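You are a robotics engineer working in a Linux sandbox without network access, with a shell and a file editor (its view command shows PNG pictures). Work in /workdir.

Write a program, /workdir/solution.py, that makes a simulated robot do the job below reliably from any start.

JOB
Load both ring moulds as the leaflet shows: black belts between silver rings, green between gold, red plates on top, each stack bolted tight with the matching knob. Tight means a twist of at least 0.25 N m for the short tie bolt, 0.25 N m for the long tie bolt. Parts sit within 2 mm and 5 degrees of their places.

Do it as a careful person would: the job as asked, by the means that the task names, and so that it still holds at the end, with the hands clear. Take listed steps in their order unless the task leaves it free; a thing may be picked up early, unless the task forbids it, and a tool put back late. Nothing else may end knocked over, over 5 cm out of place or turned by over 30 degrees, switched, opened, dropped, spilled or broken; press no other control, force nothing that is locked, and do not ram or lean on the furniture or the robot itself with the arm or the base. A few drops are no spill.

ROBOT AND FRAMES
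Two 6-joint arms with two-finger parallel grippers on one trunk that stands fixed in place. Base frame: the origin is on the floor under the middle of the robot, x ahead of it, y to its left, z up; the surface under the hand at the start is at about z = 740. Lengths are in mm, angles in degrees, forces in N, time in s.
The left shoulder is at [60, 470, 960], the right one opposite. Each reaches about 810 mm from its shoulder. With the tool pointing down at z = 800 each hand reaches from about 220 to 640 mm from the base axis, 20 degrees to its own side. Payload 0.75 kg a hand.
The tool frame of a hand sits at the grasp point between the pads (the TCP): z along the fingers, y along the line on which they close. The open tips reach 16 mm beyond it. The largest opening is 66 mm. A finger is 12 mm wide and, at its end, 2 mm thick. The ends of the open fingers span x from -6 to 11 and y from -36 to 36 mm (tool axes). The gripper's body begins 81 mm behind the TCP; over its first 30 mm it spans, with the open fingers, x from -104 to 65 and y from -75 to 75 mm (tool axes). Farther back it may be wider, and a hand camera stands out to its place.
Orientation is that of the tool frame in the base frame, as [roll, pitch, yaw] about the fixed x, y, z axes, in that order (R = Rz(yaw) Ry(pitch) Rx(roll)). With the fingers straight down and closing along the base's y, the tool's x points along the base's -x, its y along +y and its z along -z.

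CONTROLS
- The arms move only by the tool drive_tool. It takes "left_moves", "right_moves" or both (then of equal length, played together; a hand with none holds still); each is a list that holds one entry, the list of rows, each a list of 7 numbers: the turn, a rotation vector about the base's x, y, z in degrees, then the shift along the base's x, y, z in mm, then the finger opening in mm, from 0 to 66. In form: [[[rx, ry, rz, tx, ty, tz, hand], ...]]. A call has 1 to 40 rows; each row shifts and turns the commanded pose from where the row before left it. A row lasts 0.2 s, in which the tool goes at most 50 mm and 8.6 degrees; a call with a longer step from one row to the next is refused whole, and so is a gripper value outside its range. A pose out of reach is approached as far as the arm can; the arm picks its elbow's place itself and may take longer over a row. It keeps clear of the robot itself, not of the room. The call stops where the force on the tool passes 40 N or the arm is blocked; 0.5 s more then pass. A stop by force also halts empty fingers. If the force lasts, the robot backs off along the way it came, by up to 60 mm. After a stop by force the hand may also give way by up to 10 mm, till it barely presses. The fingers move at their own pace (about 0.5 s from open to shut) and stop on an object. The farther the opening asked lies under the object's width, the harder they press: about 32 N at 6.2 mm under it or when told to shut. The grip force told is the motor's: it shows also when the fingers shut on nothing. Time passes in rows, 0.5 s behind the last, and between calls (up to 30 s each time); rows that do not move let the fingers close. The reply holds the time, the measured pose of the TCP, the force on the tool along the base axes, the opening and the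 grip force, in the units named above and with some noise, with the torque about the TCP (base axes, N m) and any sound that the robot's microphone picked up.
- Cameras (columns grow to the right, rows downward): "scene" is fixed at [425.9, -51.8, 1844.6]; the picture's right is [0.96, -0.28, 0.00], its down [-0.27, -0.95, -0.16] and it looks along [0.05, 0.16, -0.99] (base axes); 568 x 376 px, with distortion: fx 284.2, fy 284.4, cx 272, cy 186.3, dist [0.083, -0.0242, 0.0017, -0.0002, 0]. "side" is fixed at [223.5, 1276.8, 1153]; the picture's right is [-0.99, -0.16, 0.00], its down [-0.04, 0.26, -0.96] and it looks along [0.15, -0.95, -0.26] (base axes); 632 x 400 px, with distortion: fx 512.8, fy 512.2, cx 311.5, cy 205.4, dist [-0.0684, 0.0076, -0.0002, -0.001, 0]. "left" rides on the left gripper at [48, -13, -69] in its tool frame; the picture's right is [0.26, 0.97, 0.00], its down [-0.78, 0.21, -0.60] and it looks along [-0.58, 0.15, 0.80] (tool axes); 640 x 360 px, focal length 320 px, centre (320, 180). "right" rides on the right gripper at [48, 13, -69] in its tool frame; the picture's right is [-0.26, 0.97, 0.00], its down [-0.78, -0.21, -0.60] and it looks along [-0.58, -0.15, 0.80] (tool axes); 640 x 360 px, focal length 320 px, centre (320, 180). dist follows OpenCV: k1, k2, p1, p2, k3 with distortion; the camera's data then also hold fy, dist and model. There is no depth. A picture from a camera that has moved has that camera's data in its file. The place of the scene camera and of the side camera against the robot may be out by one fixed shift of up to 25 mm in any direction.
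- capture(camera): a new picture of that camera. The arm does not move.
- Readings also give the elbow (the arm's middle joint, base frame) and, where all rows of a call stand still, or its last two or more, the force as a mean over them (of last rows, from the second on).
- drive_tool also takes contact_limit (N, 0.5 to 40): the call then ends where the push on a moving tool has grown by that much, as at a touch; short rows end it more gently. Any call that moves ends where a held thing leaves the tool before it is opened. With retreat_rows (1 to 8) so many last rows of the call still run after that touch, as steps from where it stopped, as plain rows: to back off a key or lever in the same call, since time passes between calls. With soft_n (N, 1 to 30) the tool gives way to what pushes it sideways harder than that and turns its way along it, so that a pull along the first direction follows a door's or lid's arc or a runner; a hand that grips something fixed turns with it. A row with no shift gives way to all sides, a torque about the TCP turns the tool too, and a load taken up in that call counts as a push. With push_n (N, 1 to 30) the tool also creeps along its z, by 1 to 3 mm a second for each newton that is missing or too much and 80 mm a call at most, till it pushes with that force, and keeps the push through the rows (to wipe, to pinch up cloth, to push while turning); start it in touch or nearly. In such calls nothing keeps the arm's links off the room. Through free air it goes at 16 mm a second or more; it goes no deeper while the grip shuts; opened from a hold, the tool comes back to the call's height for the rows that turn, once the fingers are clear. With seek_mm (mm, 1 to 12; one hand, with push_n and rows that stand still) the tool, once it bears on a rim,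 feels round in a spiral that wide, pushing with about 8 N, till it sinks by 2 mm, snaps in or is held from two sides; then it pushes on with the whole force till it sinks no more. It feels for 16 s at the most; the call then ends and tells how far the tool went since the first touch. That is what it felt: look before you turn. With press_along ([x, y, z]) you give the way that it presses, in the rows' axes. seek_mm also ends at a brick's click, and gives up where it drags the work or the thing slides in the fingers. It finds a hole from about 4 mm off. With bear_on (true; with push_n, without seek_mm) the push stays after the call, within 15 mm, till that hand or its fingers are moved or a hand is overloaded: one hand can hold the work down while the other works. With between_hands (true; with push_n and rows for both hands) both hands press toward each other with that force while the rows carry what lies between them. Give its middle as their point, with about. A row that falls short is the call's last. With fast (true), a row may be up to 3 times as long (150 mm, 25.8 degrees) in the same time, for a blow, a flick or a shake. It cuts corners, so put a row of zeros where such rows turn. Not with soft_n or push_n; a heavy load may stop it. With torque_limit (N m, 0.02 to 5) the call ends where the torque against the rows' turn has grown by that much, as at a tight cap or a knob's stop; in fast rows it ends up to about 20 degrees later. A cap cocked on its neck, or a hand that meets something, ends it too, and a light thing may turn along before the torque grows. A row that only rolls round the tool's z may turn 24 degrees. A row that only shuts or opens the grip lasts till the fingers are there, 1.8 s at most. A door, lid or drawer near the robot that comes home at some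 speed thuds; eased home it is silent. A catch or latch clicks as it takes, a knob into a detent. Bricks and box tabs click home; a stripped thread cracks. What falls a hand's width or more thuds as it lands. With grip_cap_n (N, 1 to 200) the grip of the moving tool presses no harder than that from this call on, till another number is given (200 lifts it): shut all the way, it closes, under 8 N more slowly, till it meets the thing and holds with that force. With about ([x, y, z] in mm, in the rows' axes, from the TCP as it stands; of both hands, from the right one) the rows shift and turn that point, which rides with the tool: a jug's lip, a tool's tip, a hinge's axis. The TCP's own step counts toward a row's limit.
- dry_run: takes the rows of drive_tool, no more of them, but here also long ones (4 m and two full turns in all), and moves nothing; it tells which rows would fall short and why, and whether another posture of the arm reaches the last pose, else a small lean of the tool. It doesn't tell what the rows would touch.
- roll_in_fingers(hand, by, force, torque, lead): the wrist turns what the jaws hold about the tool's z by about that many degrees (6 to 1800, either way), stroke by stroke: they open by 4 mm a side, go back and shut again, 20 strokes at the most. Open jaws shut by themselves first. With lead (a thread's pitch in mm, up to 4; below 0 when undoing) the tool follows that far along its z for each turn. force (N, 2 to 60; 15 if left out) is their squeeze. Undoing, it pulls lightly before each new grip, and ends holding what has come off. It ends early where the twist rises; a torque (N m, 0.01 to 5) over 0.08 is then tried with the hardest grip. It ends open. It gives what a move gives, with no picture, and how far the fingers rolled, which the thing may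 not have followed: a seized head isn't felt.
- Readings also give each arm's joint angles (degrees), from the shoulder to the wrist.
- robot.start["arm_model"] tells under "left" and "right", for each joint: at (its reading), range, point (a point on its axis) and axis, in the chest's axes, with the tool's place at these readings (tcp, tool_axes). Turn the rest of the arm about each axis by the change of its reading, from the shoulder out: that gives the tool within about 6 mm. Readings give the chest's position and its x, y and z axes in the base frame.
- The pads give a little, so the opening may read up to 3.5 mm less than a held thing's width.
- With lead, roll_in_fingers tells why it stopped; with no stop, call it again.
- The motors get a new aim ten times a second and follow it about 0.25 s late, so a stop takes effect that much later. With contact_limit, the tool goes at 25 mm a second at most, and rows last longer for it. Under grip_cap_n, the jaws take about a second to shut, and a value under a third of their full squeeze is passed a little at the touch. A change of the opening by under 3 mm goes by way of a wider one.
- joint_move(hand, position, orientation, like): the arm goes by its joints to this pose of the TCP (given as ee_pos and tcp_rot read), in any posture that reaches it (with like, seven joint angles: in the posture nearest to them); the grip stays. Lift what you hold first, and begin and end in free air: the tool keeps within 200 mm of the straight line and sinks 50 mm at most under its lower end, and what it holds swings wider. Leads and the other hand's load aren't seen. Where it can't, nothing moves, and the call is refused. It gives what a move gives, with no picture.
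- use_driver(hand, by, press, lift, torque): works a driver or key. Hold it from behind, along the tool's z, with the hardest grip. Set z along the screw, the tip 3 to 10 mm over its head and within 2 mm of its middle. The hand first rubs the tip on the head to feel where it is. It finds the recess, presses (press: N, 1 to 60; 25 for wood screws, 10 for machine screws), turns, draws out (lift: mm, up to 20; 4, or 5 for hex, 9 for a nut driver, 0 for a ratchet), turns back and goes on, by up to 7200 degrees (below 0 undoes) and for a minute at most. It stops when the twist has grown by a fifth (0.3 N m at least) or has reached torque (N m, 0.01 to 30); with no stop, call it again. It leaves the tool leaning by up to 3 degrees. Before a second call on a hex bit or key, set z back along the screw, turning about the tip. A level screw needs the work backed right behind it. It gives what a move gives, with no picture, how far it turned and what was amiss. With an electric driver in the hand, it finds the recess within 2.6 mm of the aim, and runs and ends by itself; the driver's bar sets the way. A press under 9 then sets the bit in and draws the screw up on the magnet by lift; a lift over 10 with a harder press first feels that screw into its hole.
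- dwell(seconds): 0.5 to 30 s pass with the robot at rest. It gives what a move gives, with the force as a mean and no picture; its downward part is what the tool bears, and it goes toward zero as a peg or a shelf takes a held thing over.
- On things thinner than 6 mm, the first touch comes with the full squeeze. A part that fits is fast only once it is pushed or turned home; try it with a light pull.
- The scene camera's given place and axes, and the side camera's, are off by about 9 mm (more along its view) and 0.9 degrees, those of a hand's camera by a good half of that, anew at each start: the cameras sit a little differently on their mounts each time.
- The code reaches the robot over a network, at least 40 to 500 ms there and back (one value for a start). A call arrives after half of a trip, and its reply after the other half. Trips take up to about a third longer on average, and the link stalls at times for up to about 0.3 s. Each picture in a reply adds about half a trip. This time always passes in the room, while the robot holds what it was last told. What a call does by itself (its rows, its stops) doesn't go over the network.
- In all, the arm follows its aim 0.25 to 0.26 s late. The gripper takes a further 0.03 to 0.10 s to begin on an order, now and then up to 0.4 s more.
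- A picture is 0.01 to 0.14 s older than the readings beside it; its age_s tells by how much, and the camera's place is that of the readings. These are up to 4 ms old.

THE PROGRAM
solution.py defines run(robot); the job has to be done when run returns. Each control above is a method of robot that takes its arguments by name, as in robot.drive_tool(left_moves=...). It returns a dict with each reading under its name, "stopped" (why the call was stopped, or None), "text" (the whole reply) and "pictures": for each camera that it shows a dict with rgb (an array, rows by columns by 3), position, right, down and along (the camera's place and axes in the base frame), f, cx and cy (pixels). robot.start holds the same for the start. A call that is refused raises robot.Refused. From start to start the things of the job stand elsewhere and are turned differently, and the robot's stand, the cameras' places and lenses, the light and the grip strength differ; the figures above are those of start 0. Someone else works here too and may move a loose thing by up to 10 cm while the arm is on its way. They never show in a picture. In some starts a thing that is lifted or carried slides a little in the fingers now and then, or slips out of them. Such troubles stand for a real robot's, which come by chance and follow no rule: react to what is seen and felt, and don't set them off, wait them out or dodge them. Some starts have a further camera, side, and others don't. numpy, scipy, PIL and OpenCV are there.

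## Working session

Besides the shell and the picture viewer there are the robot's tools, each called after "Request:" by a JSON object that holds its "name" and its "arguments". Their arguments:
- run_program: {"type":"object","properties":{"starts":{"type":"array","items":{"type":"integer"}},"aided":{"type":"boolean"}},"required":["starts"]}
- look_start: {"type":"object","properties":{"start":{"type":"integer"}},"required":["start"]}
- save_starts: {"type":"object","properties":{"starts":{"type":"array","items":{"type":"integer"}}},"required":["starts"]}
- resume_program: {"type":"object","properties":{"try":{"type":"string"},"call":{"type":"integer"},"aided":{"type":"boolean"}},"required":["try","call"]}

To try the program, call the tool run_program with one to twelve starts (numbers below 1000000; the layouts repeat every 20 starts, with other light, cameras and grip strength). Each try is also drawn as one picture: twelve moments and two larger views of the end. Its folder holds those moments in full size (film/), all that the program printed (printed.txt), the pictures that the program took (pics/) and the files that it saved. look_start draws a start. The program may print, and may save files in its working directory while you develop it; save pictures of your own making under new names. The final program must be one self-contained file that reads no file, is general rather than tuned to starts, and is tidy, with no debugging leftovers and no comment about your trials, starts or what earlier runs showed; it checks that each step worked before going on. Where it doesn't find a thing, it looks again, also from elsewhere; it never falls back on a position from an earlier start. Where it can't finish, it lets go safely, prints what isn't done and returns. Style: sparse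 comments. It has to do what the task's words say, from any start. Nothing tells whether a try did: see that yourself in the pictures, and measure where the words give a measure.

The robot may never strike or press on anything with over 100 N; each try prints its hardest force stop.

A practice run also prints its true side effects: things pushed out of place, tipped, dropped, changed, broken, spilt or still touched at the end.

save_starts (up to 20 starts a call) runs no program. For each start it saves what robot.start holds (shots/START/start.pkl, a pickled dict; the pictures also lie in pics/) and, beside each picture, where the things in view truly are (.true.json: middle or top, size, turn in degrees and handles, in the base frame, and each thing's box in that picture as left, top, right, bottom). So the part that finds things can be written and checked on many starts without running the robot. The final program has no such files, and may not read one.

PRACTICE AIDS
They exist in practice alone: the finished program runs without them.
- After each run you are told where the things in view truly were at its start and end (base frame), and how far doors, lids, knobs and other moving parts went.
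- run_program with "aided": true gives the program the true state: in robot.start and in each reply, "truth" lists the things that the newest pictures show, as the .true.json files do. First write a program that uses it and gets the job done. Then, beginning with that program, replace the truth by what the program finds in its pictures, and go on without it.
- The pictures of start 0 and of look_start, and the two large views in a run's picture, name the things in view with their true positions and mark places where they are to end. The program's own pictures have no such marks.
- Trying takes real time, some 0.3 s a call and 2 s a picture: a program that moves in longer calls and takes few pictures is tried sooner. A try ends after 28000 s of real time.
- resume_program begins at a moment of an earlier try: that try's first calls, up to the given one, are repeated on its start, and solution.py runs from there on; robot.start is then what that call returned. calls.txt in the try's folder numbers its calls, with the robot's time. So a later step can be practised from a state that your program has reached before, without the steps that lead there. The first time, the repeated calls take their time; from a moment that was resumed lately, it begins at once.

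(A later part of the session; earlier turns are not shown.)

```bash
cd /workdir; ls runs | tail -20; wc -l src/*
```

```text
025_start11
025_start13
025_start14
025_start16
025_start19
025_start2
025_start3
025_start4
025_start6
025_start8
026_start1
026_start10
026_start12
026_start5
026_start7
026_start8
027_start1
027_start10
027_start15
027_start8
  198 src/a_geom.py
  261 src/b_vision.py
  229 src/c_arm.py
  751 src/d_job.py
 1439 total
```

```bash
cd /workdir; cat src/a_geom.py src/b_vision.py
```

```text
"""Load two ring moulds with belts, rings and closing plates, and bolt them tight."""
from contextlib import suppress
from dataclasses import dataclass
from itertools import product

import cv2
import numpy as np
from numpy.linalg import inv, norm
from scipy.optimize import least_squares
from scipy.spatial.transform import Rotation

TABLE = 740.0
BENCH = np.array([480.0, 0.0, TABLE])
UP = np.array([0.0, 0.0, 1.0])
FINGERTIP = (8.5, 0, 16.2)
LYING = 79


class Trouble(Exception):
    """A step did not work."""


# ---------------------------------------------------------------- geometry

def frame(shift=(0, 0, 0), turn=(0, 0, 0)):
    pose = np.eye(4)
    pose[:3, :3] = cv2.Rodrigues(np.radians(np.asarray(turn, float)))[0]
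    pose[:3, 3] = shift
    return pose


def turn_between(start, end):
    return Rotation.from_matrix(end[:3, :3] @ start[:3, :3].T).as_rotvec(degrees=True)


def carry(pose, points):
    return np.asarray(points, float) @ pose[:3, :3].T + pose[:3, 3]


def unit(v):
    return v / np.maximum(norm(v, axis=-1, keepdims=True), 1e-9)


def lean(pose, axis=UP):
    return np.degrees(np.arccos(np.clip(pose[:3, 2] @ axis, -1, 1)))


def upright(pose):
    return frame(pose[:3, 3], UP * bearing(pose[:3, 0]))


def bearing(v):
    return np.degrees(np.arctan2(v[1], v[0]))


def wrap(angle, period=360):
    return (angle + period / 2) % period - period / 2


def ramp(x, zero, one):
    return np.clip((x - zero) / (one - zero), 0, 1)


def circle(radius, height, count=36):
    a = np.linspace(0, 2 * np.pi, count, endpoint=False)
    return np.c_[radius * np.cos(a), radius * np.sin(a), height + 0 * a]


def lattice(spans, step):
    axes = [np.arange(-(s // step), s // step + 1) * step for s in spans]
    return np.stack(np.meshgrid(*axes, indexing="ij"), -1)


# ---------------------------------------------------------------- the parts

def screened(profile, points, eye):
    """Which points a turned body with this (radius, height) profile hides from the eye."""
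    ray = unit(eye - points)
    points = points + 0.4 * ray
    rr, pr, pp = [(a[:, :2] * b[:, :2]).sum(1) for a, b in ((ray, ray), (points, ray), (points, points))]
    hidden = np.zeros(len(points), bool)
    for (r0, z0), (r1, z1) in zip(profile, profile[1:] + profile[:1]):
        if z0 == z1:
            t = (z0 - points[:, 2]) / (ray[:, 2] + 1e-9)
            r = np.sqrt(np.abs(rr * t * t + 2 * pr * t + pp))
            hidden |= (t > 0) & ((r - r0) * (r - r1) < 0)
            continue
        slope = (r1 - r0) / (z1 - z0)
        e, f = r0 + slope * (points[:, 2] - z0), slope * ray[:, 2]
        a, b, c = rr - f * f + 1e-9, pr - e * f, pp - e * e
        for sign in (1, -1):
            t = (sign * np.sqrt(np.abs(b * b - a * c)) - b) / a
            z = points[:, 2] + t * ray[:, 2]
            hidden |= (b * b > a * c) & (t > 0) & ((z - z0) * (z - z1) < 0)
    return hidden


@dataclass(eq=False)
class Kind:
    """A turned part. Its colour shows on the circle face; the tool's point pinch goes on its point grip_at."""
    name: str
    colour: str
    profile: list
    face: tuple
    grip_at: tuple
    width: float
    opening: float
    pinch: tuple = FINGERTIP
    leans: tuple = tuple(range(0, 49, 8))
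    reverse: "Kind" = None

    @property
    def height(self):
        return max(z for _, z in self.profile)

    @property
    def soft(self):
        return "belt" in self.name

    def grip(self, tilt, side=1):
        """The part's frame in a tool that holds it, leaning outward by tilt."""
        return frame(self.pinch, (0, 180 + tilt, 0)) @ frame(np.multiply(self.grip_at, [-1, -side, -1]))

    def falls(self):
        """Poses in which the part may come to rest on level ground."""
        for tilt in self.leans:
            lift = max(np.array(self.profile) @ [np.sin(np.radians(tilt)), -np.cos(np.radians(tilt))])
            for axis in circle(1, 0, min(6 + tilt // 2, 30) if tilt % 180 else 1):
                yield frame(UP * lift, axis * tilt)

    def edges(self, eye):
        """Points and tangents of the edges that show from the eye, in the part's frame."""
        points = np.vstack([circle(r, z, int(24 + 1.5 * r)) for r, z in self.profile])
        points = points[~screened(self.profile, points, eye)]
        return points, unit(np.cross(UP, points))


class Bolt(Kind):
    """A tie bolt; its frame lies under the hub, with x toward a lobe of the knob."""

    def __init__(self, name, colour, length):
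        profile = [(0, -length), (3.7, -length), (3.7, 0), (10, 0), (10, 12), (19, 12), (19, 23), (0, 23)]
        super().__init__(name, colour, profile, (12, 17), (0, 0, 15.5), 36, 54, (2.5, 0, 7), (0, LYING, 180))
        self.length = length

    def falls(self):
        return [pose @ frame(turn=UP * turn) for pose in super().falls() for turn in (0, 20, 40)]

    def edges(self, eye):
        hoop = circle(1, 0, 180)
        star = hoop * (18.1 + 1.9 * np.cos(np.radians(12 * np.arange(180))))[:, None]
        levels, sizes = (10, 12, 21.2, 23.3), (0.9, 1, 1, 0.9)
        lines = [size * star[::2] + UP * z for z, size in zip(levels, sizes)] + [circle(3.75, 23.5), circle(10, 0, 60)]
        for curve, low, high in ((star, 12.5, 21), (10 * hoop, 1, 12), (3.7 * hoop, 2 - self.length, 0)):
            facing = np.cross(np.gradient(curve, axis=0), eye - curve)[:, 2] > 0
            lines += [p + UP * np.arange(low, high, 1.2)[:, None] for p in curve[facing != np.roll(facing, 1)]]
        points, tangents = np.vstack(lines), unit(np.vstack([np.gradient(c, axis=0) for c in lines]))
        ray = unit(eye - points)
        enter = np.maximum(-points[:, 2:] / np.maximum(ray[:, 2:], 0.05), 0)
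        x, y, z = (points[:, None] + ray[:, None] * (enter + np.arange(0.7, 42, 1.2))[..., None]).T
        lobes = (18 + 1.9 * np.cos(6 * np.arctan2(y, x))) * np.interp(z, levels, sizes)
        shown = ~((np.hypot(x, y) < np.where(z < 10, 9.9, lobes)) & (z > 0) & (z < 23.3)).any(0)
        return points[shown], tangents[shown]


def column(top, radius):
    """A solid that reaches down from a point, as (profile, pose)."""
    return [(0, -120), (radius, -120), (radius, 0), (0, 0)], frame(top)


def disc(name, colour, hub, width, grip_height):
    """A ring or plate. It is held by its hub, or by its rim when it lies upside down."""
    body, h = [(29.5, 2.7), (29.5, 5.5), (21.9, 8.1), *hub], max(z for _, z in hub)
    kind = Kind(name, colour, [(22, 0), *body, (4.5, 0)], (26, 6.8), (0, 0, grip_height), width, width + 12)
    under = [(r, h - z) for r, z in [*body, (4.5, 6.7), (13.2, 6.7), (13.2, 1.1), (14.3, 0)]]
    kind.reverse = Kind("upturned " + name, colour, under, (26, h - 1.5), (0, 0, h - 4.1), 59, 66, (3.5, 0, 9),
                        reverse=kind)
    return kind


def ring(colour, h):
    hub = [(21.9, h - 7.7), (20.8, h - 6.2), (13, h - 6.2), (13, h - 2.3), (11.5, h), (5.6, h), (4.5, h - 1.5)]
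    return disc(colour + " ring", colour, hub, 26, h - 6.2)


def belt(colour, h):
    profile = [(22.5, 2.2), (28.5, 0.5), (28.5, h - 0.5), (22.5, h - 2.1)]
    return Kind(colour + " belt", colour, profile, (26, h - 1.5), (0, 25.5, h - 5.5), 6, 16,
                leans=(0, 4, 8, 16, 24, 32, 40, 50, 60, 70, 80, 90))


SILVER, GOLD = ring("silver", 19), ring("gold", 24)
BLACK, GREEN = belt("black", 8), belt("green", 13)
PLATE = disc("red plate", "red", [(22, 16.7), (21, 18), (5.7, 18), (4.5, 16.7)], 44, 10)
SHORT, LONG = Bolt("short tie bolt", "black", 55), Bolt("long tie bolt", "green", 70.5)
LOOSE = (SILVER, GOLD, BLACK, GREEN, PLATE)


# ---------------------------------------------------------------- vision

# Points of a finger in the tool frame; y counts outward from the pad.
FINGER_HULLS = (
    [(8.6, 0, 16.2), (8.6, 2.2, 16.2), (-1.6, 0, 16.2), (-1.6, 2.2, 16.2), (20, 26.5, -40), (20, 5.7, -40),
     (-21.6, 5.7, -40), (-21.6, 26, -40), (-36, 9.7, -80), (-30, 40, -70)],
    [(19, 5.7, -36), (19, 25, -36), (33, 7.5, -54), (33, 33, -54), (30, 8, -64), (30, 35, -64), (0, 8, -64),
     (0, 35, -64)])
FINGER_OUTLINE = (((14.6, 15.16, -14), (9.32, 3.85, 12), 20), ((7, 0.05, 16.2), (1, 0.05, 16.2), 8),
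                  ((-3.41, 0.57, 10), (-15.79, 4.03, -24), 20))


def on_finger(points, sign, opening):
    return (np.array(points, float) + [0, opening / 2, 0]) * [1, sign, 1]


def sample(image, pixels):
    maps = pixels.reshape(-1, pixels.shape[-2], 2).astype(np.float32)
    found = cv2.remap(image, maps[..., 0], maps[..., 1], cv2.INTER_LINEAR)
    return found.reshape(*pixels.shape[:-1], *image.shape[2:])


def camera_pose(picture):
    axes = Rotation.from_matrix(np.array([picture[k] for k in ("right", "down", "along")]).T)
    return frame(picture["position"], axes.as_rotvec(degrees=True))


class View:
    """One picture, of the scene camera or of the camera on an arm."""

    def __init__(self, picture, arm=None):
        self.rgb = np.asarray(picture["rgb"], np.uint8)
        self.focal, self.centre = picture["f"], np.array([picture["cx"], picture["cy"]]) - 0.5
        self.barrel = None if picture.get("dist") is None else picture["dist"][:2]
        self.image = cv2.GaussianBlur(self.rgb.astype(np.float32), (0, 0), 0.6 if arm else 0.3)
        self.gx, self.gy = cv2.Sobel(self.image, -1, 1, 0) / 8, cv2.Sobel(self.image, -1, 0, 1) / 8
        self.colours = None
        self.camera = arm.tool() @ arm.mount if arm else camera_pose(picture)
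        self.opening = arm.gap if arm else None
        hidden = np.zeros(self.rgb.shape[:2], np.uint8)
        hidden[[0, -1]] = hidden[:, [0, -1]] = 1
        for sign in (1, -1) if arm else ():
            for hull in FINGER_HULLS:
                corners = self.pixels(carry(inv(arm.mount), on_finger(hull, sign, arm.gap)))
                cv2.fillConvexPoly(hidden, cv2.convexHull(np.round(corners).astype(np.int32)), 1)
        self.free = 1 - cv2.dilate(hidden, np.ones((7, 7))).astype(np.float32)

    def pixels(self, local):
        flat = local[..., :2] / np.maximum(local[..., 2:], 1)
        if self.barrel is not None:
            r2 = np.minimum((flat ** 2).sum(-1, keepdims=True), 1.5)
            flat = flat * (1 + self.barrel[0] * r2 + self.barrel[1] * r2 ** 2)
        return flat * self.focal + self.centre

    def project(self, points):
        return self.pixels(carry(inv(self.camera), points))

    def trace(self, local, points, tangents):
        at = self.pixels(carry(local, points))
        return at, unit(self.pixels(carry(local, points + 0.1 * tangents)) - at)[:, ::-1] * [1, -1]

    def colour(self, name):
        """How well each pixel fits a colour, judged against the blue of the table."""
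        if self.colours is None:
            light = np.log(self.image + 10)
            red, green, blue = np.moveaxis(light, 2, 0)
            table = (blue - red > 0.15) & (blue - green > 0.04) & (green > 4.5)
            light = light - (np.median(light[table], 0) if table.sum() > 2000 else np.log([150, 180, 215]))
            warm, dull, bright = light[..., 0] - light[..., 1], light[..., 1] - light[..., 2], light.mean(2)
            c = {"gold": ramp(dull, 0.35, 0.55) * ramp(warm, 0, 0.15) * ramp(dull - warm, -0.1, 0.1),
                 "red": ramp(warm, 0.4, 0.6) * ramp(warm - dull, 0.1, 0.3),
                 "green": ramp(warm, -0.08, -0.2) * ramp(dull, 0.1, 0.22)}
            grey = (1 - c["gold"]) * (1 - c["red"]) * (1 - c["green"])
            c["black"] = grey * ramp(bright, -0.35, -0.6)
            c["silver"] = grey * ramp(warm + dull, 0.08, 0.18) * ramp(bright, -0.4, -0.15)
            c["table"] = grey * ramp(abs(warm + dull), 0.2, 0.1) * ramp(bright, -0.5, -0.3)
            self.colours = {k: v.astype(np.float32) for k, v in c.items()}
        return self.colours[name]

    def chart(self, centre, span):
        """A level grid round a point, and a function giving a colour's share in a ring round each node."""
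        grid = lattice((span + 50, span + 50, 0), 2)[:, :, 0] + centre
        at = self.project(grid)
        seen = sample(self.free, at)
        radius = norm(lattice((50, 50), 2), axis=-1)

        def share(colour, inner, outer, least=0.6):
            kernel = ((radius >= inner) & (radius <= outer)).astype(np.float32)
            kernel /= kernel.sum()
            found = cv2.filter2D(sample(self.colour(colour), at) * seen, -1, kernel)
            return (found / np.maximum(cv2.filter2D(seen, -1, kernel), least))[25:-25, 25:-25]
        return grid[25:-25, 25:-25], share

    def spot(self, kind, near, span, bare=0.2, ground="table"):
        """Rough places of parts at the height of a point, with a share of bare ground round them; clearest first."""
        rise = UP * (kind.height / 2 if kind.soft else 7)
        grid, share = self.chart(near + rise, span)
        score = ramp(share(ground, 35, 42), bare, bare + 0.25) * (1 - share(kind.colour, 33, 38))
        if kind.soft:
            score *= share(kind.colour, 23.5, 27.5, 0.75) * (1 - share(kind.colour, 0, 17))
        else:
            score *= share(kind.colour, 20, 28, 0.75) * ramp(share(kind.colour, 0, 18), 0.3, 0.6)
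        return [p - rise for p in peaks(grid, score)]

    def spot_knob(self, bolt, near, span):
        """Rough places of bolts that stand in sockets on the bare table."""
        colour = bolt.colour
        grid, share = self.chart(near + UP * (bolt.length + 17), span)
        _, below = self.chart(near, span)
        score = share(colour, 4, 14, 0.9) * (1 - share(colour, 24, 30)) * ramp(share("table", 28, 48), 0.4, 0.7)
        score *= ramp(below("table", 0, 20), 0.8, 0.3) * ramp(below("table", 32, 48), 0.4, 0.65)
        if colour != "green":
            score *= ramp(share("green", 0, 50), 0.09, 0.05)
        return [p - UP * 17 for p in peaks(grid, score, 0.45)]

    def strays(self, bare, known):
        """Places where something not known lies on what has been bare table."""
        new = np.float32(ramp(bare - self.colour("table"), 0.4, 0.8))
        for place in known:
            cv2.fillConvexPoly(new, np.int32(self.project(place + circle(38, 5)).round()), 0)
        self.colours["new"] = new
        grid, share = self.chart(BENCH + UP * 10, 560)
        return peaks(grid, share("new", 0, 30), 0.08)

    def match(self, at, normals, reach):
        """Distance along each normal to the likeliest edge, and that edge's strength."""
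        t = np.arange(-2.5 * reach - 1, 2.5 * reach + 1.01, 0.5)
        line = at[:, None] + t[:, None] * normals[:, None]
        gx, gy = sample(self.gx, line), sample(self.gy, line)
        nx, ny = normals[:, 0, None, None], normals[:, 1, None, None]
        across, along = norm(gx * nx + gy * ny, axis=2), norm(gx * ny - gy * nx, axis=2)
        mid = across[:, 2:-2]
        score = (np.sqrt(np.maximum(mid - 2 * along[:, 2:-2] - 2, 0)) * np.exp(-t[2:-2] ** 2 / 2 / reach ** 2)
                 * (mid >= across[:, 1:-3]) * (mid > across[:, 3:-1]) * (sample(self.free, line)[:, 2:-2] > 0.99))
        i, k = np.arange(len(at)), score.argmax(1)
        a, b, c = across[i, k], across[i, k + 2], across[i, k + 4]
        return t[k + 2] + np.clip(0.5 * (c - a) / np.maximum(2 * b - a - c, 1e-3), -0.5, 0.5), b * (score[i, k] > 0)

    def grain(self, blur):
        """Edge directions as doubled angles, so that clutter averages out."""
        strength = np.sqrt((self.gx ** 2 + self.gy ** 2).sum(2))
        weight = self.free / ((strength + 12) * strength + 1e-3)
        doubled = np.dstack([(self.gx ** 2 - self.gy ** 2).sum(2), 2 * (self.gx * self.gy).sum(2)])
        return cv2.GaussianBlur(doubled * weight[..., None], (0, 0), blur)

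    def outline(self, kind, pose, behind=()):
        """A part's edges that other solids don't hide, and how many there are without those solids."""
        eye = self.camera[:3, 3]
        points, tangents = kind.edges(carry(inv(pose), eye))
        shown = np.ones(len(points), bool)
        for profile, place in behind:
            shown &= ~screened(profile, carry(inv(place) @ pose, points), carry(inv(place), eye))
        shown[0] = True
        return points[shown], tangents[shown], len(points)

    def search(self, kind, pose, shifts, grain, behind):
        """The best of a pose's shifts, as (pose, score)."""
        points, tangents, count = self.outline(kind, pose, behind)
        points, tangents, local = points[::2], tangents[::2], inv(self.camera) @ pose
        nx, ny = self.trace(local, points, tangents)[1].T
        at = self.pixels(np.float32(carry(local, points)) + np.float32(shifts @ self.camera[:3, :3])[:, None])
        found = sample(grain, at)
        score = (found[..., 0] @ (nx * nx - ny * ny) + found[..., 1] @ (2 * nx * ny)) / count
        return frame(shifts[score.argmax()]) @ pose, score.max()

    def refine(self, kind, pose, give, behind):
        axis = pose[:3, 2]
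        for reach in (3, 2, 2, 1.5, 1.5, 1, 1):
            local = inv(self.camera) @ pose
            points, tangents, count = self.outline(kind, pose, behind)
            at, normals = self.trace(local, points, tangents)
            off, strength = self.match(at, normals, reach)
            slopes = np.array([((self.pixels(carry(local @ frame(e[:3], e[3:]), points)) - at) * normals).sum(1)
                               for e in np.eye(6) * 1e-3]) * 1e3
            weighted = slopes * np.minimum(strength / 15, 1) / (1 + (off / (0.7 * reach)) ** 2) ** 2
            stiff = np.array([0.02, 0.02, 0.02, 4 / give ** 2, 4 / give ** 2, 0.05])
            back = np.r_[0, 0, 0, np.degrees(np.cross(UP, axis @ pose[:3, :3]))]
            change = np.linalg.solve(weighted @ slopes.T + np.diag(stiff), weighted @ off + stiff * back)
            pose = pose @ frame(change[:3], change[3:])
        seen = sample(self.free, at[None])[0]
        return pose, (np.minimum(strength / 6, 1) * (abs(off) < 0.8)).sum() / max(seen.sum(), count / 2)

    def fit(self, kind, guesses, span=(5, 5, 4), give=2.0, behind=()):
        """The pose in which a part's edges lie best on the picture's, and the share that does."""
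        step = 1.0 if max(span) <= 6 else 1.5
        distance = max((inv(self.camera) @ guesses[0])[2, 3], 50)
        shifts, grain = lattice(span, step).reshape(-1, 3), self.grain(max(0.7, 0.55 * step * self.focal / distance))
        found = [self.search(kind, guess, shifts, grain, behind) for guess in guesses]
        return best(self.refine(kind, pose, give, behind) for pose, _ in leading(found))

    def tint(self, kind, pose):
        """The share of a part's face that shows its colour."""
        at = self.project(carry(pose, circle(*kind.face)))[None]
        seen = sample(self.free, at)
        return (sample(self.colour(kind.colour), at) * seen).sum() / max(seen.sum(), 1)

    def hunt(self, kind, grounds, span, steepest, others=(), behind=()):
        """Like fit, for a part that has come down anyhow near one of some points, away from others."""
        candidates = []
        for ground in grounds:
            scale = self.focal / norm(ground - self.camera[:3, 3])
            grain, haze = self.grain(1.4 * scale), cv2.blur(self.colour(kind.colour) * self.free, (int(60 * scale),) * 2)
            shifts = lattice((span, span, 0), 2).reshape(-1, 3)
            vacant = np.all([norm((ground + shifts - other)[:, :2], axis=1) > 25 for other in others], 0)
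            for pose in (frame(ground) @ fall for fall in kind.falls() if lean(fall) <= steepest):
                at = self.project(carry(pose, UP * kind.face[1]) + shifts)
                likely = vacant & (sample(haze, at[None])[0] > 0.05)
                if likely.any():
                    candidates.append(self.search(kind, pose, shifts[likely], grain, ()))
        fits = [(guess, *self.refine(kind, guess, 10, behind)) for guess, _ in leading(candidates)]
        return best((pose, score * ramp(self.tint(kind, pose), 0.1, 0.45)) for guess, pose, score in fits
                    if norm((pose - guess)[:3, 3]) < 14)


def best(fits):
    return max(fits, key=lambda found: found[1], default=(None, 0))


def leading(fits):
    return sorted(fits, key=lambda found: -found[1])[:12]


def peaks(grid, score, least=0.4):
    found = []
    while score.max() > least:
        found.append(grid[np.unravel_index(score.argmax(), score.shape)])
        score = score * (norm(grid - found[-1], axis=-1) > 45)
    return found


def fit_mount(views, nominal):
    """Where the camera sits on the hand, from the outlines of the fingers."""
    lines = []
    for view in views:
        parts = [(np.linspace(*on_finger([a, b], sign, view.opening), n), sign)
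                 for sign in (1, -1) for a, b, n in FINGER_OUTLINE]
        lines.append((view, np.vstack([p for p, _ in parts]),
                      np.vstack([-sign * unit(np.gradient(p, axis=0)) for p, sign in parts])))
    shifts = lattice((11, 11, 16), 1.0).reshape(-1, 3)
    score = 0
    for view, points, tangents in lines:
        light = cv2.GaussianBlur(np.clip(view.image.max(2), 30, 130), (0, 0), 1.5)
        outward = view.trace(inv(nominal), points, tangents)[1]
        at = view.pixels(np.float32(carry(inv(nominal), points) - shifts[:, None]))
        score = score + (sample(light, at + 3 * outward) - sample(light, at - 3 * outward)).mean(1)
    x = np.r_[shifts[score.argmax()], 0, 0, 0]
    stiff = np.array([0.03, 0.03, 0.02, 1.5, 1.5, 1.5])
    for reach in (4, 3, 2, 2, 1.5, 1, 1):
        normal, pull = np.diag(stiff), -stiff * x
        local, *nudged = [inv(nominal @ frame(v[:3], v[3:])) for v in (x, *(x + np.eye(6) * 1e-3))]
        for view, points, tangents in lines:
            at, normals = view.trace(local, points, tangents)
            view.free = np.pad(np.ones_like(view.free)[3:-3, 3:-3], 3)
            off, strength = view.match(at, normals, reach)
            slopes = np.array([((view.pixels(carry(m, points)) - at) * normals).sum(1) for m in nudged]) * 1e3
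            weighted = slopes * np.minimum(strength / 30, 1) / (1 + (off / (0.4 * reach)) ** 2) ** 2
            normal, pull = normal + weighted @ slopes.T, pull + weighted @ off
        x += np.linalg.solve(normal, pull)
    return nominal @ frame(x[:3], x[3:])
```

```bash
cd /workdir; cat src/c_arm.py
```

```text
# ---------------------------------------------------------------- the arms

LINKS = np.array([[0, 0, 0], [59.55, 0, 300], [0, 0, 300], [0, 0, 0], [0, 0, 0], [0, 0, 199.8]])
UPPER_ARM, FOREARM, KINK = norm(LINKS[1]), norm(LINKS[2]), bearing(LINKS[1, [2, 0]])
AXES = np.eye(3)[[2, 1, 1, 2, 1, 2]]


def fingertips(tilt):
    """A level frame in the tool, at the lowest corners of fingers that lean outward by tilt."""
    return frame(FINGERTIP, (0, 180 + tilt, 0))


def polar(q):
    """Bearing, reach and height of the wrist from the shoulder, then forearm roll, tilt and spin."""
    upper, fore = np.radians([q[1] + KINK, q[1] + q[2]])
    return np.array([q[0], UPPER_ARM * np.sin(upper) + FOREARM * np.sin(fore),
                     UPPER_ARM * np.cos(upper) + FOREARM * np.cos(fore), q[3], 180 - q[1] - q[2] - q[4], q[5]])


def joints(u):
    """The inverse of polar; a wrist that is too far out is drawn in."""
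    turn, r, z, roll, tilt, spin = u
    r = min(r, np.sqrt(597 ** 2 - z * z))
    bend = np.arccos(np.clip((r * r + z * z - UPPER_ARM ** 2 - FOREARM ** 2) / (2 * UPPER_ARM * FOREARM), -1, 1))
    upper = np.arctan2(r, z) - np.arctan2(FOREARM * np.sin(bend), UPPER_ARM + FOREARM * np.cos(bend))
    upper, bend = np.degrees([upper, bend])
    return np.array([turn, upper - KINK, bend + KINK, roll, 180 - tilt - upper - bend, spin])


def line(start, goal, speed):
    """Joint angles on the way from one posture to another, at so many millimetres a row."""
    a, b = polar(start), polar(goal)
    count = int(max(norm((b - a)[:3] * [(a[1] + 120) / 57, 1, 1]) / speed, abs(b - a)[3:].max() / 7)) + 1
    return [joints(u) for u in np.linspace(a, b, count + 1)[1:]]


def raised(q, by):
    return joints(polar(q) + [0, 0, by, 0, 0, 0])


def hand_points(opening):
    """Points on the front of a hand and its camera, in the tool frame."""
    slices = ((16, 8, 2), (0, 12, 9), (-14, 15, 15), (-28, 18, 22), (-40, 22, 27), (-55, 33, 34),
              (-81, 35, 75 - opening / 2))
    points = [(x, y, z) for z, half, out in slices for x in (-half, 0, half)
              for y in np.linspace(-1, 1, 7) * (opening / 2 + out)]
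    fittings = ((40, -72), (56, -62), (66, -78), (66, -110), (40, -150), (-70, -90), (-104, -90))
    return np.array(points + [(x, y, z) for x, z in fittings for y in (-24, 0, 24)])


class Arm:
    def __init__(self, robot, hand):
        self.robot, self.hand = robot, hand
        self.side = 1 if hand == "left" else -1
        self.shoulder = np.array([60.0, 470 * self.side, 960])
        self.skew = np.eye(4)
        self.offset = np.zeros(6)
        self.trim = np.zeros(6)
        self.opening = 66.0
        self.command = self.held = self.grip = None
        self.read(robot.start)
        self.mount = inv(self.flange(self.q)) @ camera_pose(robot.start["pictures"][hand])

    def chain(self, q):
        poses = [frame(self.shoulder)]
        for angle, axis, link in zip(q, AXES, LINKS):
            poses.append(poses[-1] @ frame(turn=axis * angle))
            poses[-1][:3, 3] += poses[-1][:3, :3] @ link
        return np.array(poses)

    def flange(self, q):
        return self.chain(q)[-1]

    def tool(self, q=None):
        return self.flange(self.q if q is None else q) @ self.skew

    def jacobian(self, q, point):
        poses = self.chain(q)[:-1]
        axes = np.einsum("nij,nj->ni", poses[:, :3, :3], AXES)
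        return np.c_[np.radians(np.cross(axes, point - poses[:, :3, 3])), axes].T

    def aloft(self, turn, reach, tilt):
        """A posture high over the table, turned inward by turn."""
        return joints([-self.side * turn, reach, 170, self.offset[3], tilt, 0])

    def outward(self, point):
        return unit((point - self.shoulder) * [1, 1, 0])

    def solve(self, point, grip, swing=None, axis=UP):
        """Joint angles that put the frame grip, which rides in the tool, on a point with its z along an axis.

        swing turns it about the upright, from the arm's own bearing; without it the forearm doesn't roll.
        """
        local = self.skew @ grip
        tilt, spin = np.degrees(np.arctan2([local[2, 0], local[0, 1]], [-local[2, 2], local[1, 1]]))
        along, _, below = (local[:3, 3] + LINKS[5]) @ local[:3, :3]
        offset = point - self.shoulder
        q = joints([bearing(offset), norm(offset[:2]) - along, offset[2] - below, 0, tilt, spin])
        for _ in range(16):
            pose = self.tool(q) @ grip
            slopes = self.jacobian(q, pose[:3, 3])
            error = np.r_[point - pose[:3, 3], np.degrees(np.cross(pose[:3, 2], axis))]
            slopes[3:5] -= np.outer(axis[:2], axis @ slopes[3:])
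            if swing is None:
                slopes[5], error[5] = np.eye(6)[3], self.offset[3] - q[3]
            else:
                error[5] = wrap(bearing(offset) + swing - bearing(pose[:3, 0]))
            if norm(error) < 0.01:
                least = [-170, -60, 30, -120, -100 if swing is None else 12, -170]
                fits = (least < q - self.offset) & (q - self.offset < [170, 70.5, 162, 120, 120, 170])
                return q if fits.all() else None
            change = np.linalg.lstsq(slopes, error, rcond=None)[0]
            q = q + change * min(1, 20 / abs(change).max())
        return None

    def reach(self, point, grip, swing=None, axis=UP):
        q = self.solve(point, grip, swing, axis)
        if q is None:
            raise Trouble(f"the {self.hand} hand cannot reach {np.round(point).tolist()}")
        return q

    def read(self, reply):
        self.reply = reply
        self.gap = reply[self.hand + "_opening"]
        flip = -self.side
        q = np.array(reply[self.hand + "_joint angles"])[[0, 1, 3, 4, 5, 6]] * [flip, 1, 1, flip, 1, flip]
        turn = Rotation.from_euler("xyz", reply[self.hand + "_tcp_rot"], degrees=True).as_rotvec(degrees=True)
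        told, pose = frame(reply[self.hand + "_ee_pos"], turn), self.flange(q)
        error = np.r_[(told - pose)[:3, 3], turn_between(pose, told), np.zeros(6)]
        slopes = np.vstack([self.jacobian(q, pose[:3, 3]), np.eye(6)])
        self.q = q + np.linalg.lstsq(slopes, error, rcond=None)[0] + self.offset

    def look(self):
        return View(self.robot.capture(camera=self.hand)["pictures"][self.hand], self)

    def lever(self, q):
        return norm((self.flange(q)[:3, 3] - self.shoulder)[:2]) / 1000

    def rest(self, q):
        """The command under which the sagging joints stay at q."""
        return q - [0, 3.0 * self.lever(q) - 0.5, 0.43, 0, 0.16, 0] - self.trim - self.offset

    def friction(self, q):
        """By how much the command must lead each joint to move it."""
        return np.array([0.14, 1.55 * self.lever(q) - 0.05, 0.31, 0, 0.22, 0])

    def jump(self, q):
        """Go by the joints, which also makes the commanded pose known."""
        command = self.rest(q)
        pose = self.flange(command)
        flip = -self.side
        self.read(self.robot.joint_move(
            hand=self.hand, position=pose[:3, 3].tolist(),
            orientation=Rotation.from_matrix(pose[:3, :3]).as_euler("xyz", degrees=True).tolist(),
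            like=np.insert(command * [flip, 1, 1, flip, 1, flip], 2, 0).tolist()))
        self.command = command

    def anchor(self, q=None):
        """Rows tell only steps, and their errors add up; so tell the pose outright again."""
        with suppress(self.robot.Refused):
            self.jump(self.q if q is None else q)

    def send(self, commands, openings=None, **limits):
        """Play joint commands, one to a row unless the step is too long for that."""
        rows, pose = [], self.flange(self.command)
        for command, opening in zip(commands, openings or [self.opening] * len(commands)):
            end = self.flange(command)
            count = int(max(norm((end - pose)[:3, 3]) / 46, norm(turn_between(pose, end)) / 7.8)) + 1
            for q in np.linspace(self.command, command, count + 1)[1:]:
                end = self.flange(q)
                rows.append([*turn_between(pose, end).tolist(), *(end - pose)[:3, 3].tolist(), float(opening)])
                pose = end
            self.command, self.opening = command, opening
        for i in range(0, len(rows), 40):
            self.read(self.robot.drive_tool(**{self.hand + "_moves": [rows[i:i + 40]]}, **limits))
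            if self.reply["stopped"]:
                self.command = self.q - self.offset
                raise Trouble(self.reply["stopped"])

    def follow(self, path, slack=0.02, learn=True, hold=2):
        """Run through joint angles, leading each joint by its friction, and leave them at rest."""
        goal, commands, sense = path[-1], [], np.zeros(6)
        for last, q in zip([self.q, *path], path):
            sense = np.where(abs(q - last) > slack, np.sign(q - last), sense)
            commands.append(self.rest(q) + sense * self.friction(q))
        self.send(commands + commands[-1:] * hold + [self.rest(goal)])
        if learn:
            miss = np.clip(self.q - goal, -0.4, 0.4) * (sense * self.friction(goal) != 0)
            self.trim = np.clip(self.trim + 0.15 * miss, -0.8, 0.8)

    def settle(self, point, grip, swing=None, within=(1, 1, 1), tries=6, learn=True, axis=UP):
        """Bring grip to a point, to within so much outward, sideways and upward. Gives the miss."""
        goal = self.reach(point, grip, swing, axis)
        axes = frame(turn=UP * goal[0])[:3, :3]
        for attempt in range(tries + 1):
            miss = ((self.tool() @ grip)[:3, 3] - point) @ axes
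            if attempt == tries or (abs(miss) <= within).all():
                return miss
            if abs(miss[2]) > within[2] or norm(miss) > 4:
                self.follow(line(self.q, goal, 10), [0.04, 0.05, 0.08, 1, 0.1, 1], learn)
                continue
            # Each call lands a little off at random, so joints that are right are left alone.
            slopes = axes.T @ self.jacobian(self.q, point)[:3]
            q = self.q.copy()
            for axis, joint in ((0, 4), (1, 0)):
                if abs(miss[axis]) > within[axis]:
                    q[joint] -= 0.8 * miss[axis] / slopes[axis, joint]
            if abs(q[4]) < 20:
                q[[3, 5]] = goal[[3, 5]]
            self.follow([q], learn=False, hold=1)

    def arc(self, point, grip, goal, step):
        """Joint angles that turn the hand about the upright through a point, by so many degrees a row."""
        start = wrap(bearing((self.tool() @ grip)[:3, 0]) - bearing(self.outward(point)))
        return [self.reach(point, grip, s) for s in np.linspace(start, goal, int(abs(goal - start) / step) + 2)[1:]]

    def rise(self, by):
        self.follow(line(self.q, raised(self.q, by), 9), hold=0, learn=False)

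    def shut(self):
        self.send([self.command], [0])

    def release(self, opening):
        """Take the strain off the joints, then open."""
        self.send([self.rest(self.q)] * 3, [self.opening, opening, opening])
        self.held = None

    def grips(self, kind):
        return max(kind.width - 5, 2) < self.gap < kind.width + 3
```

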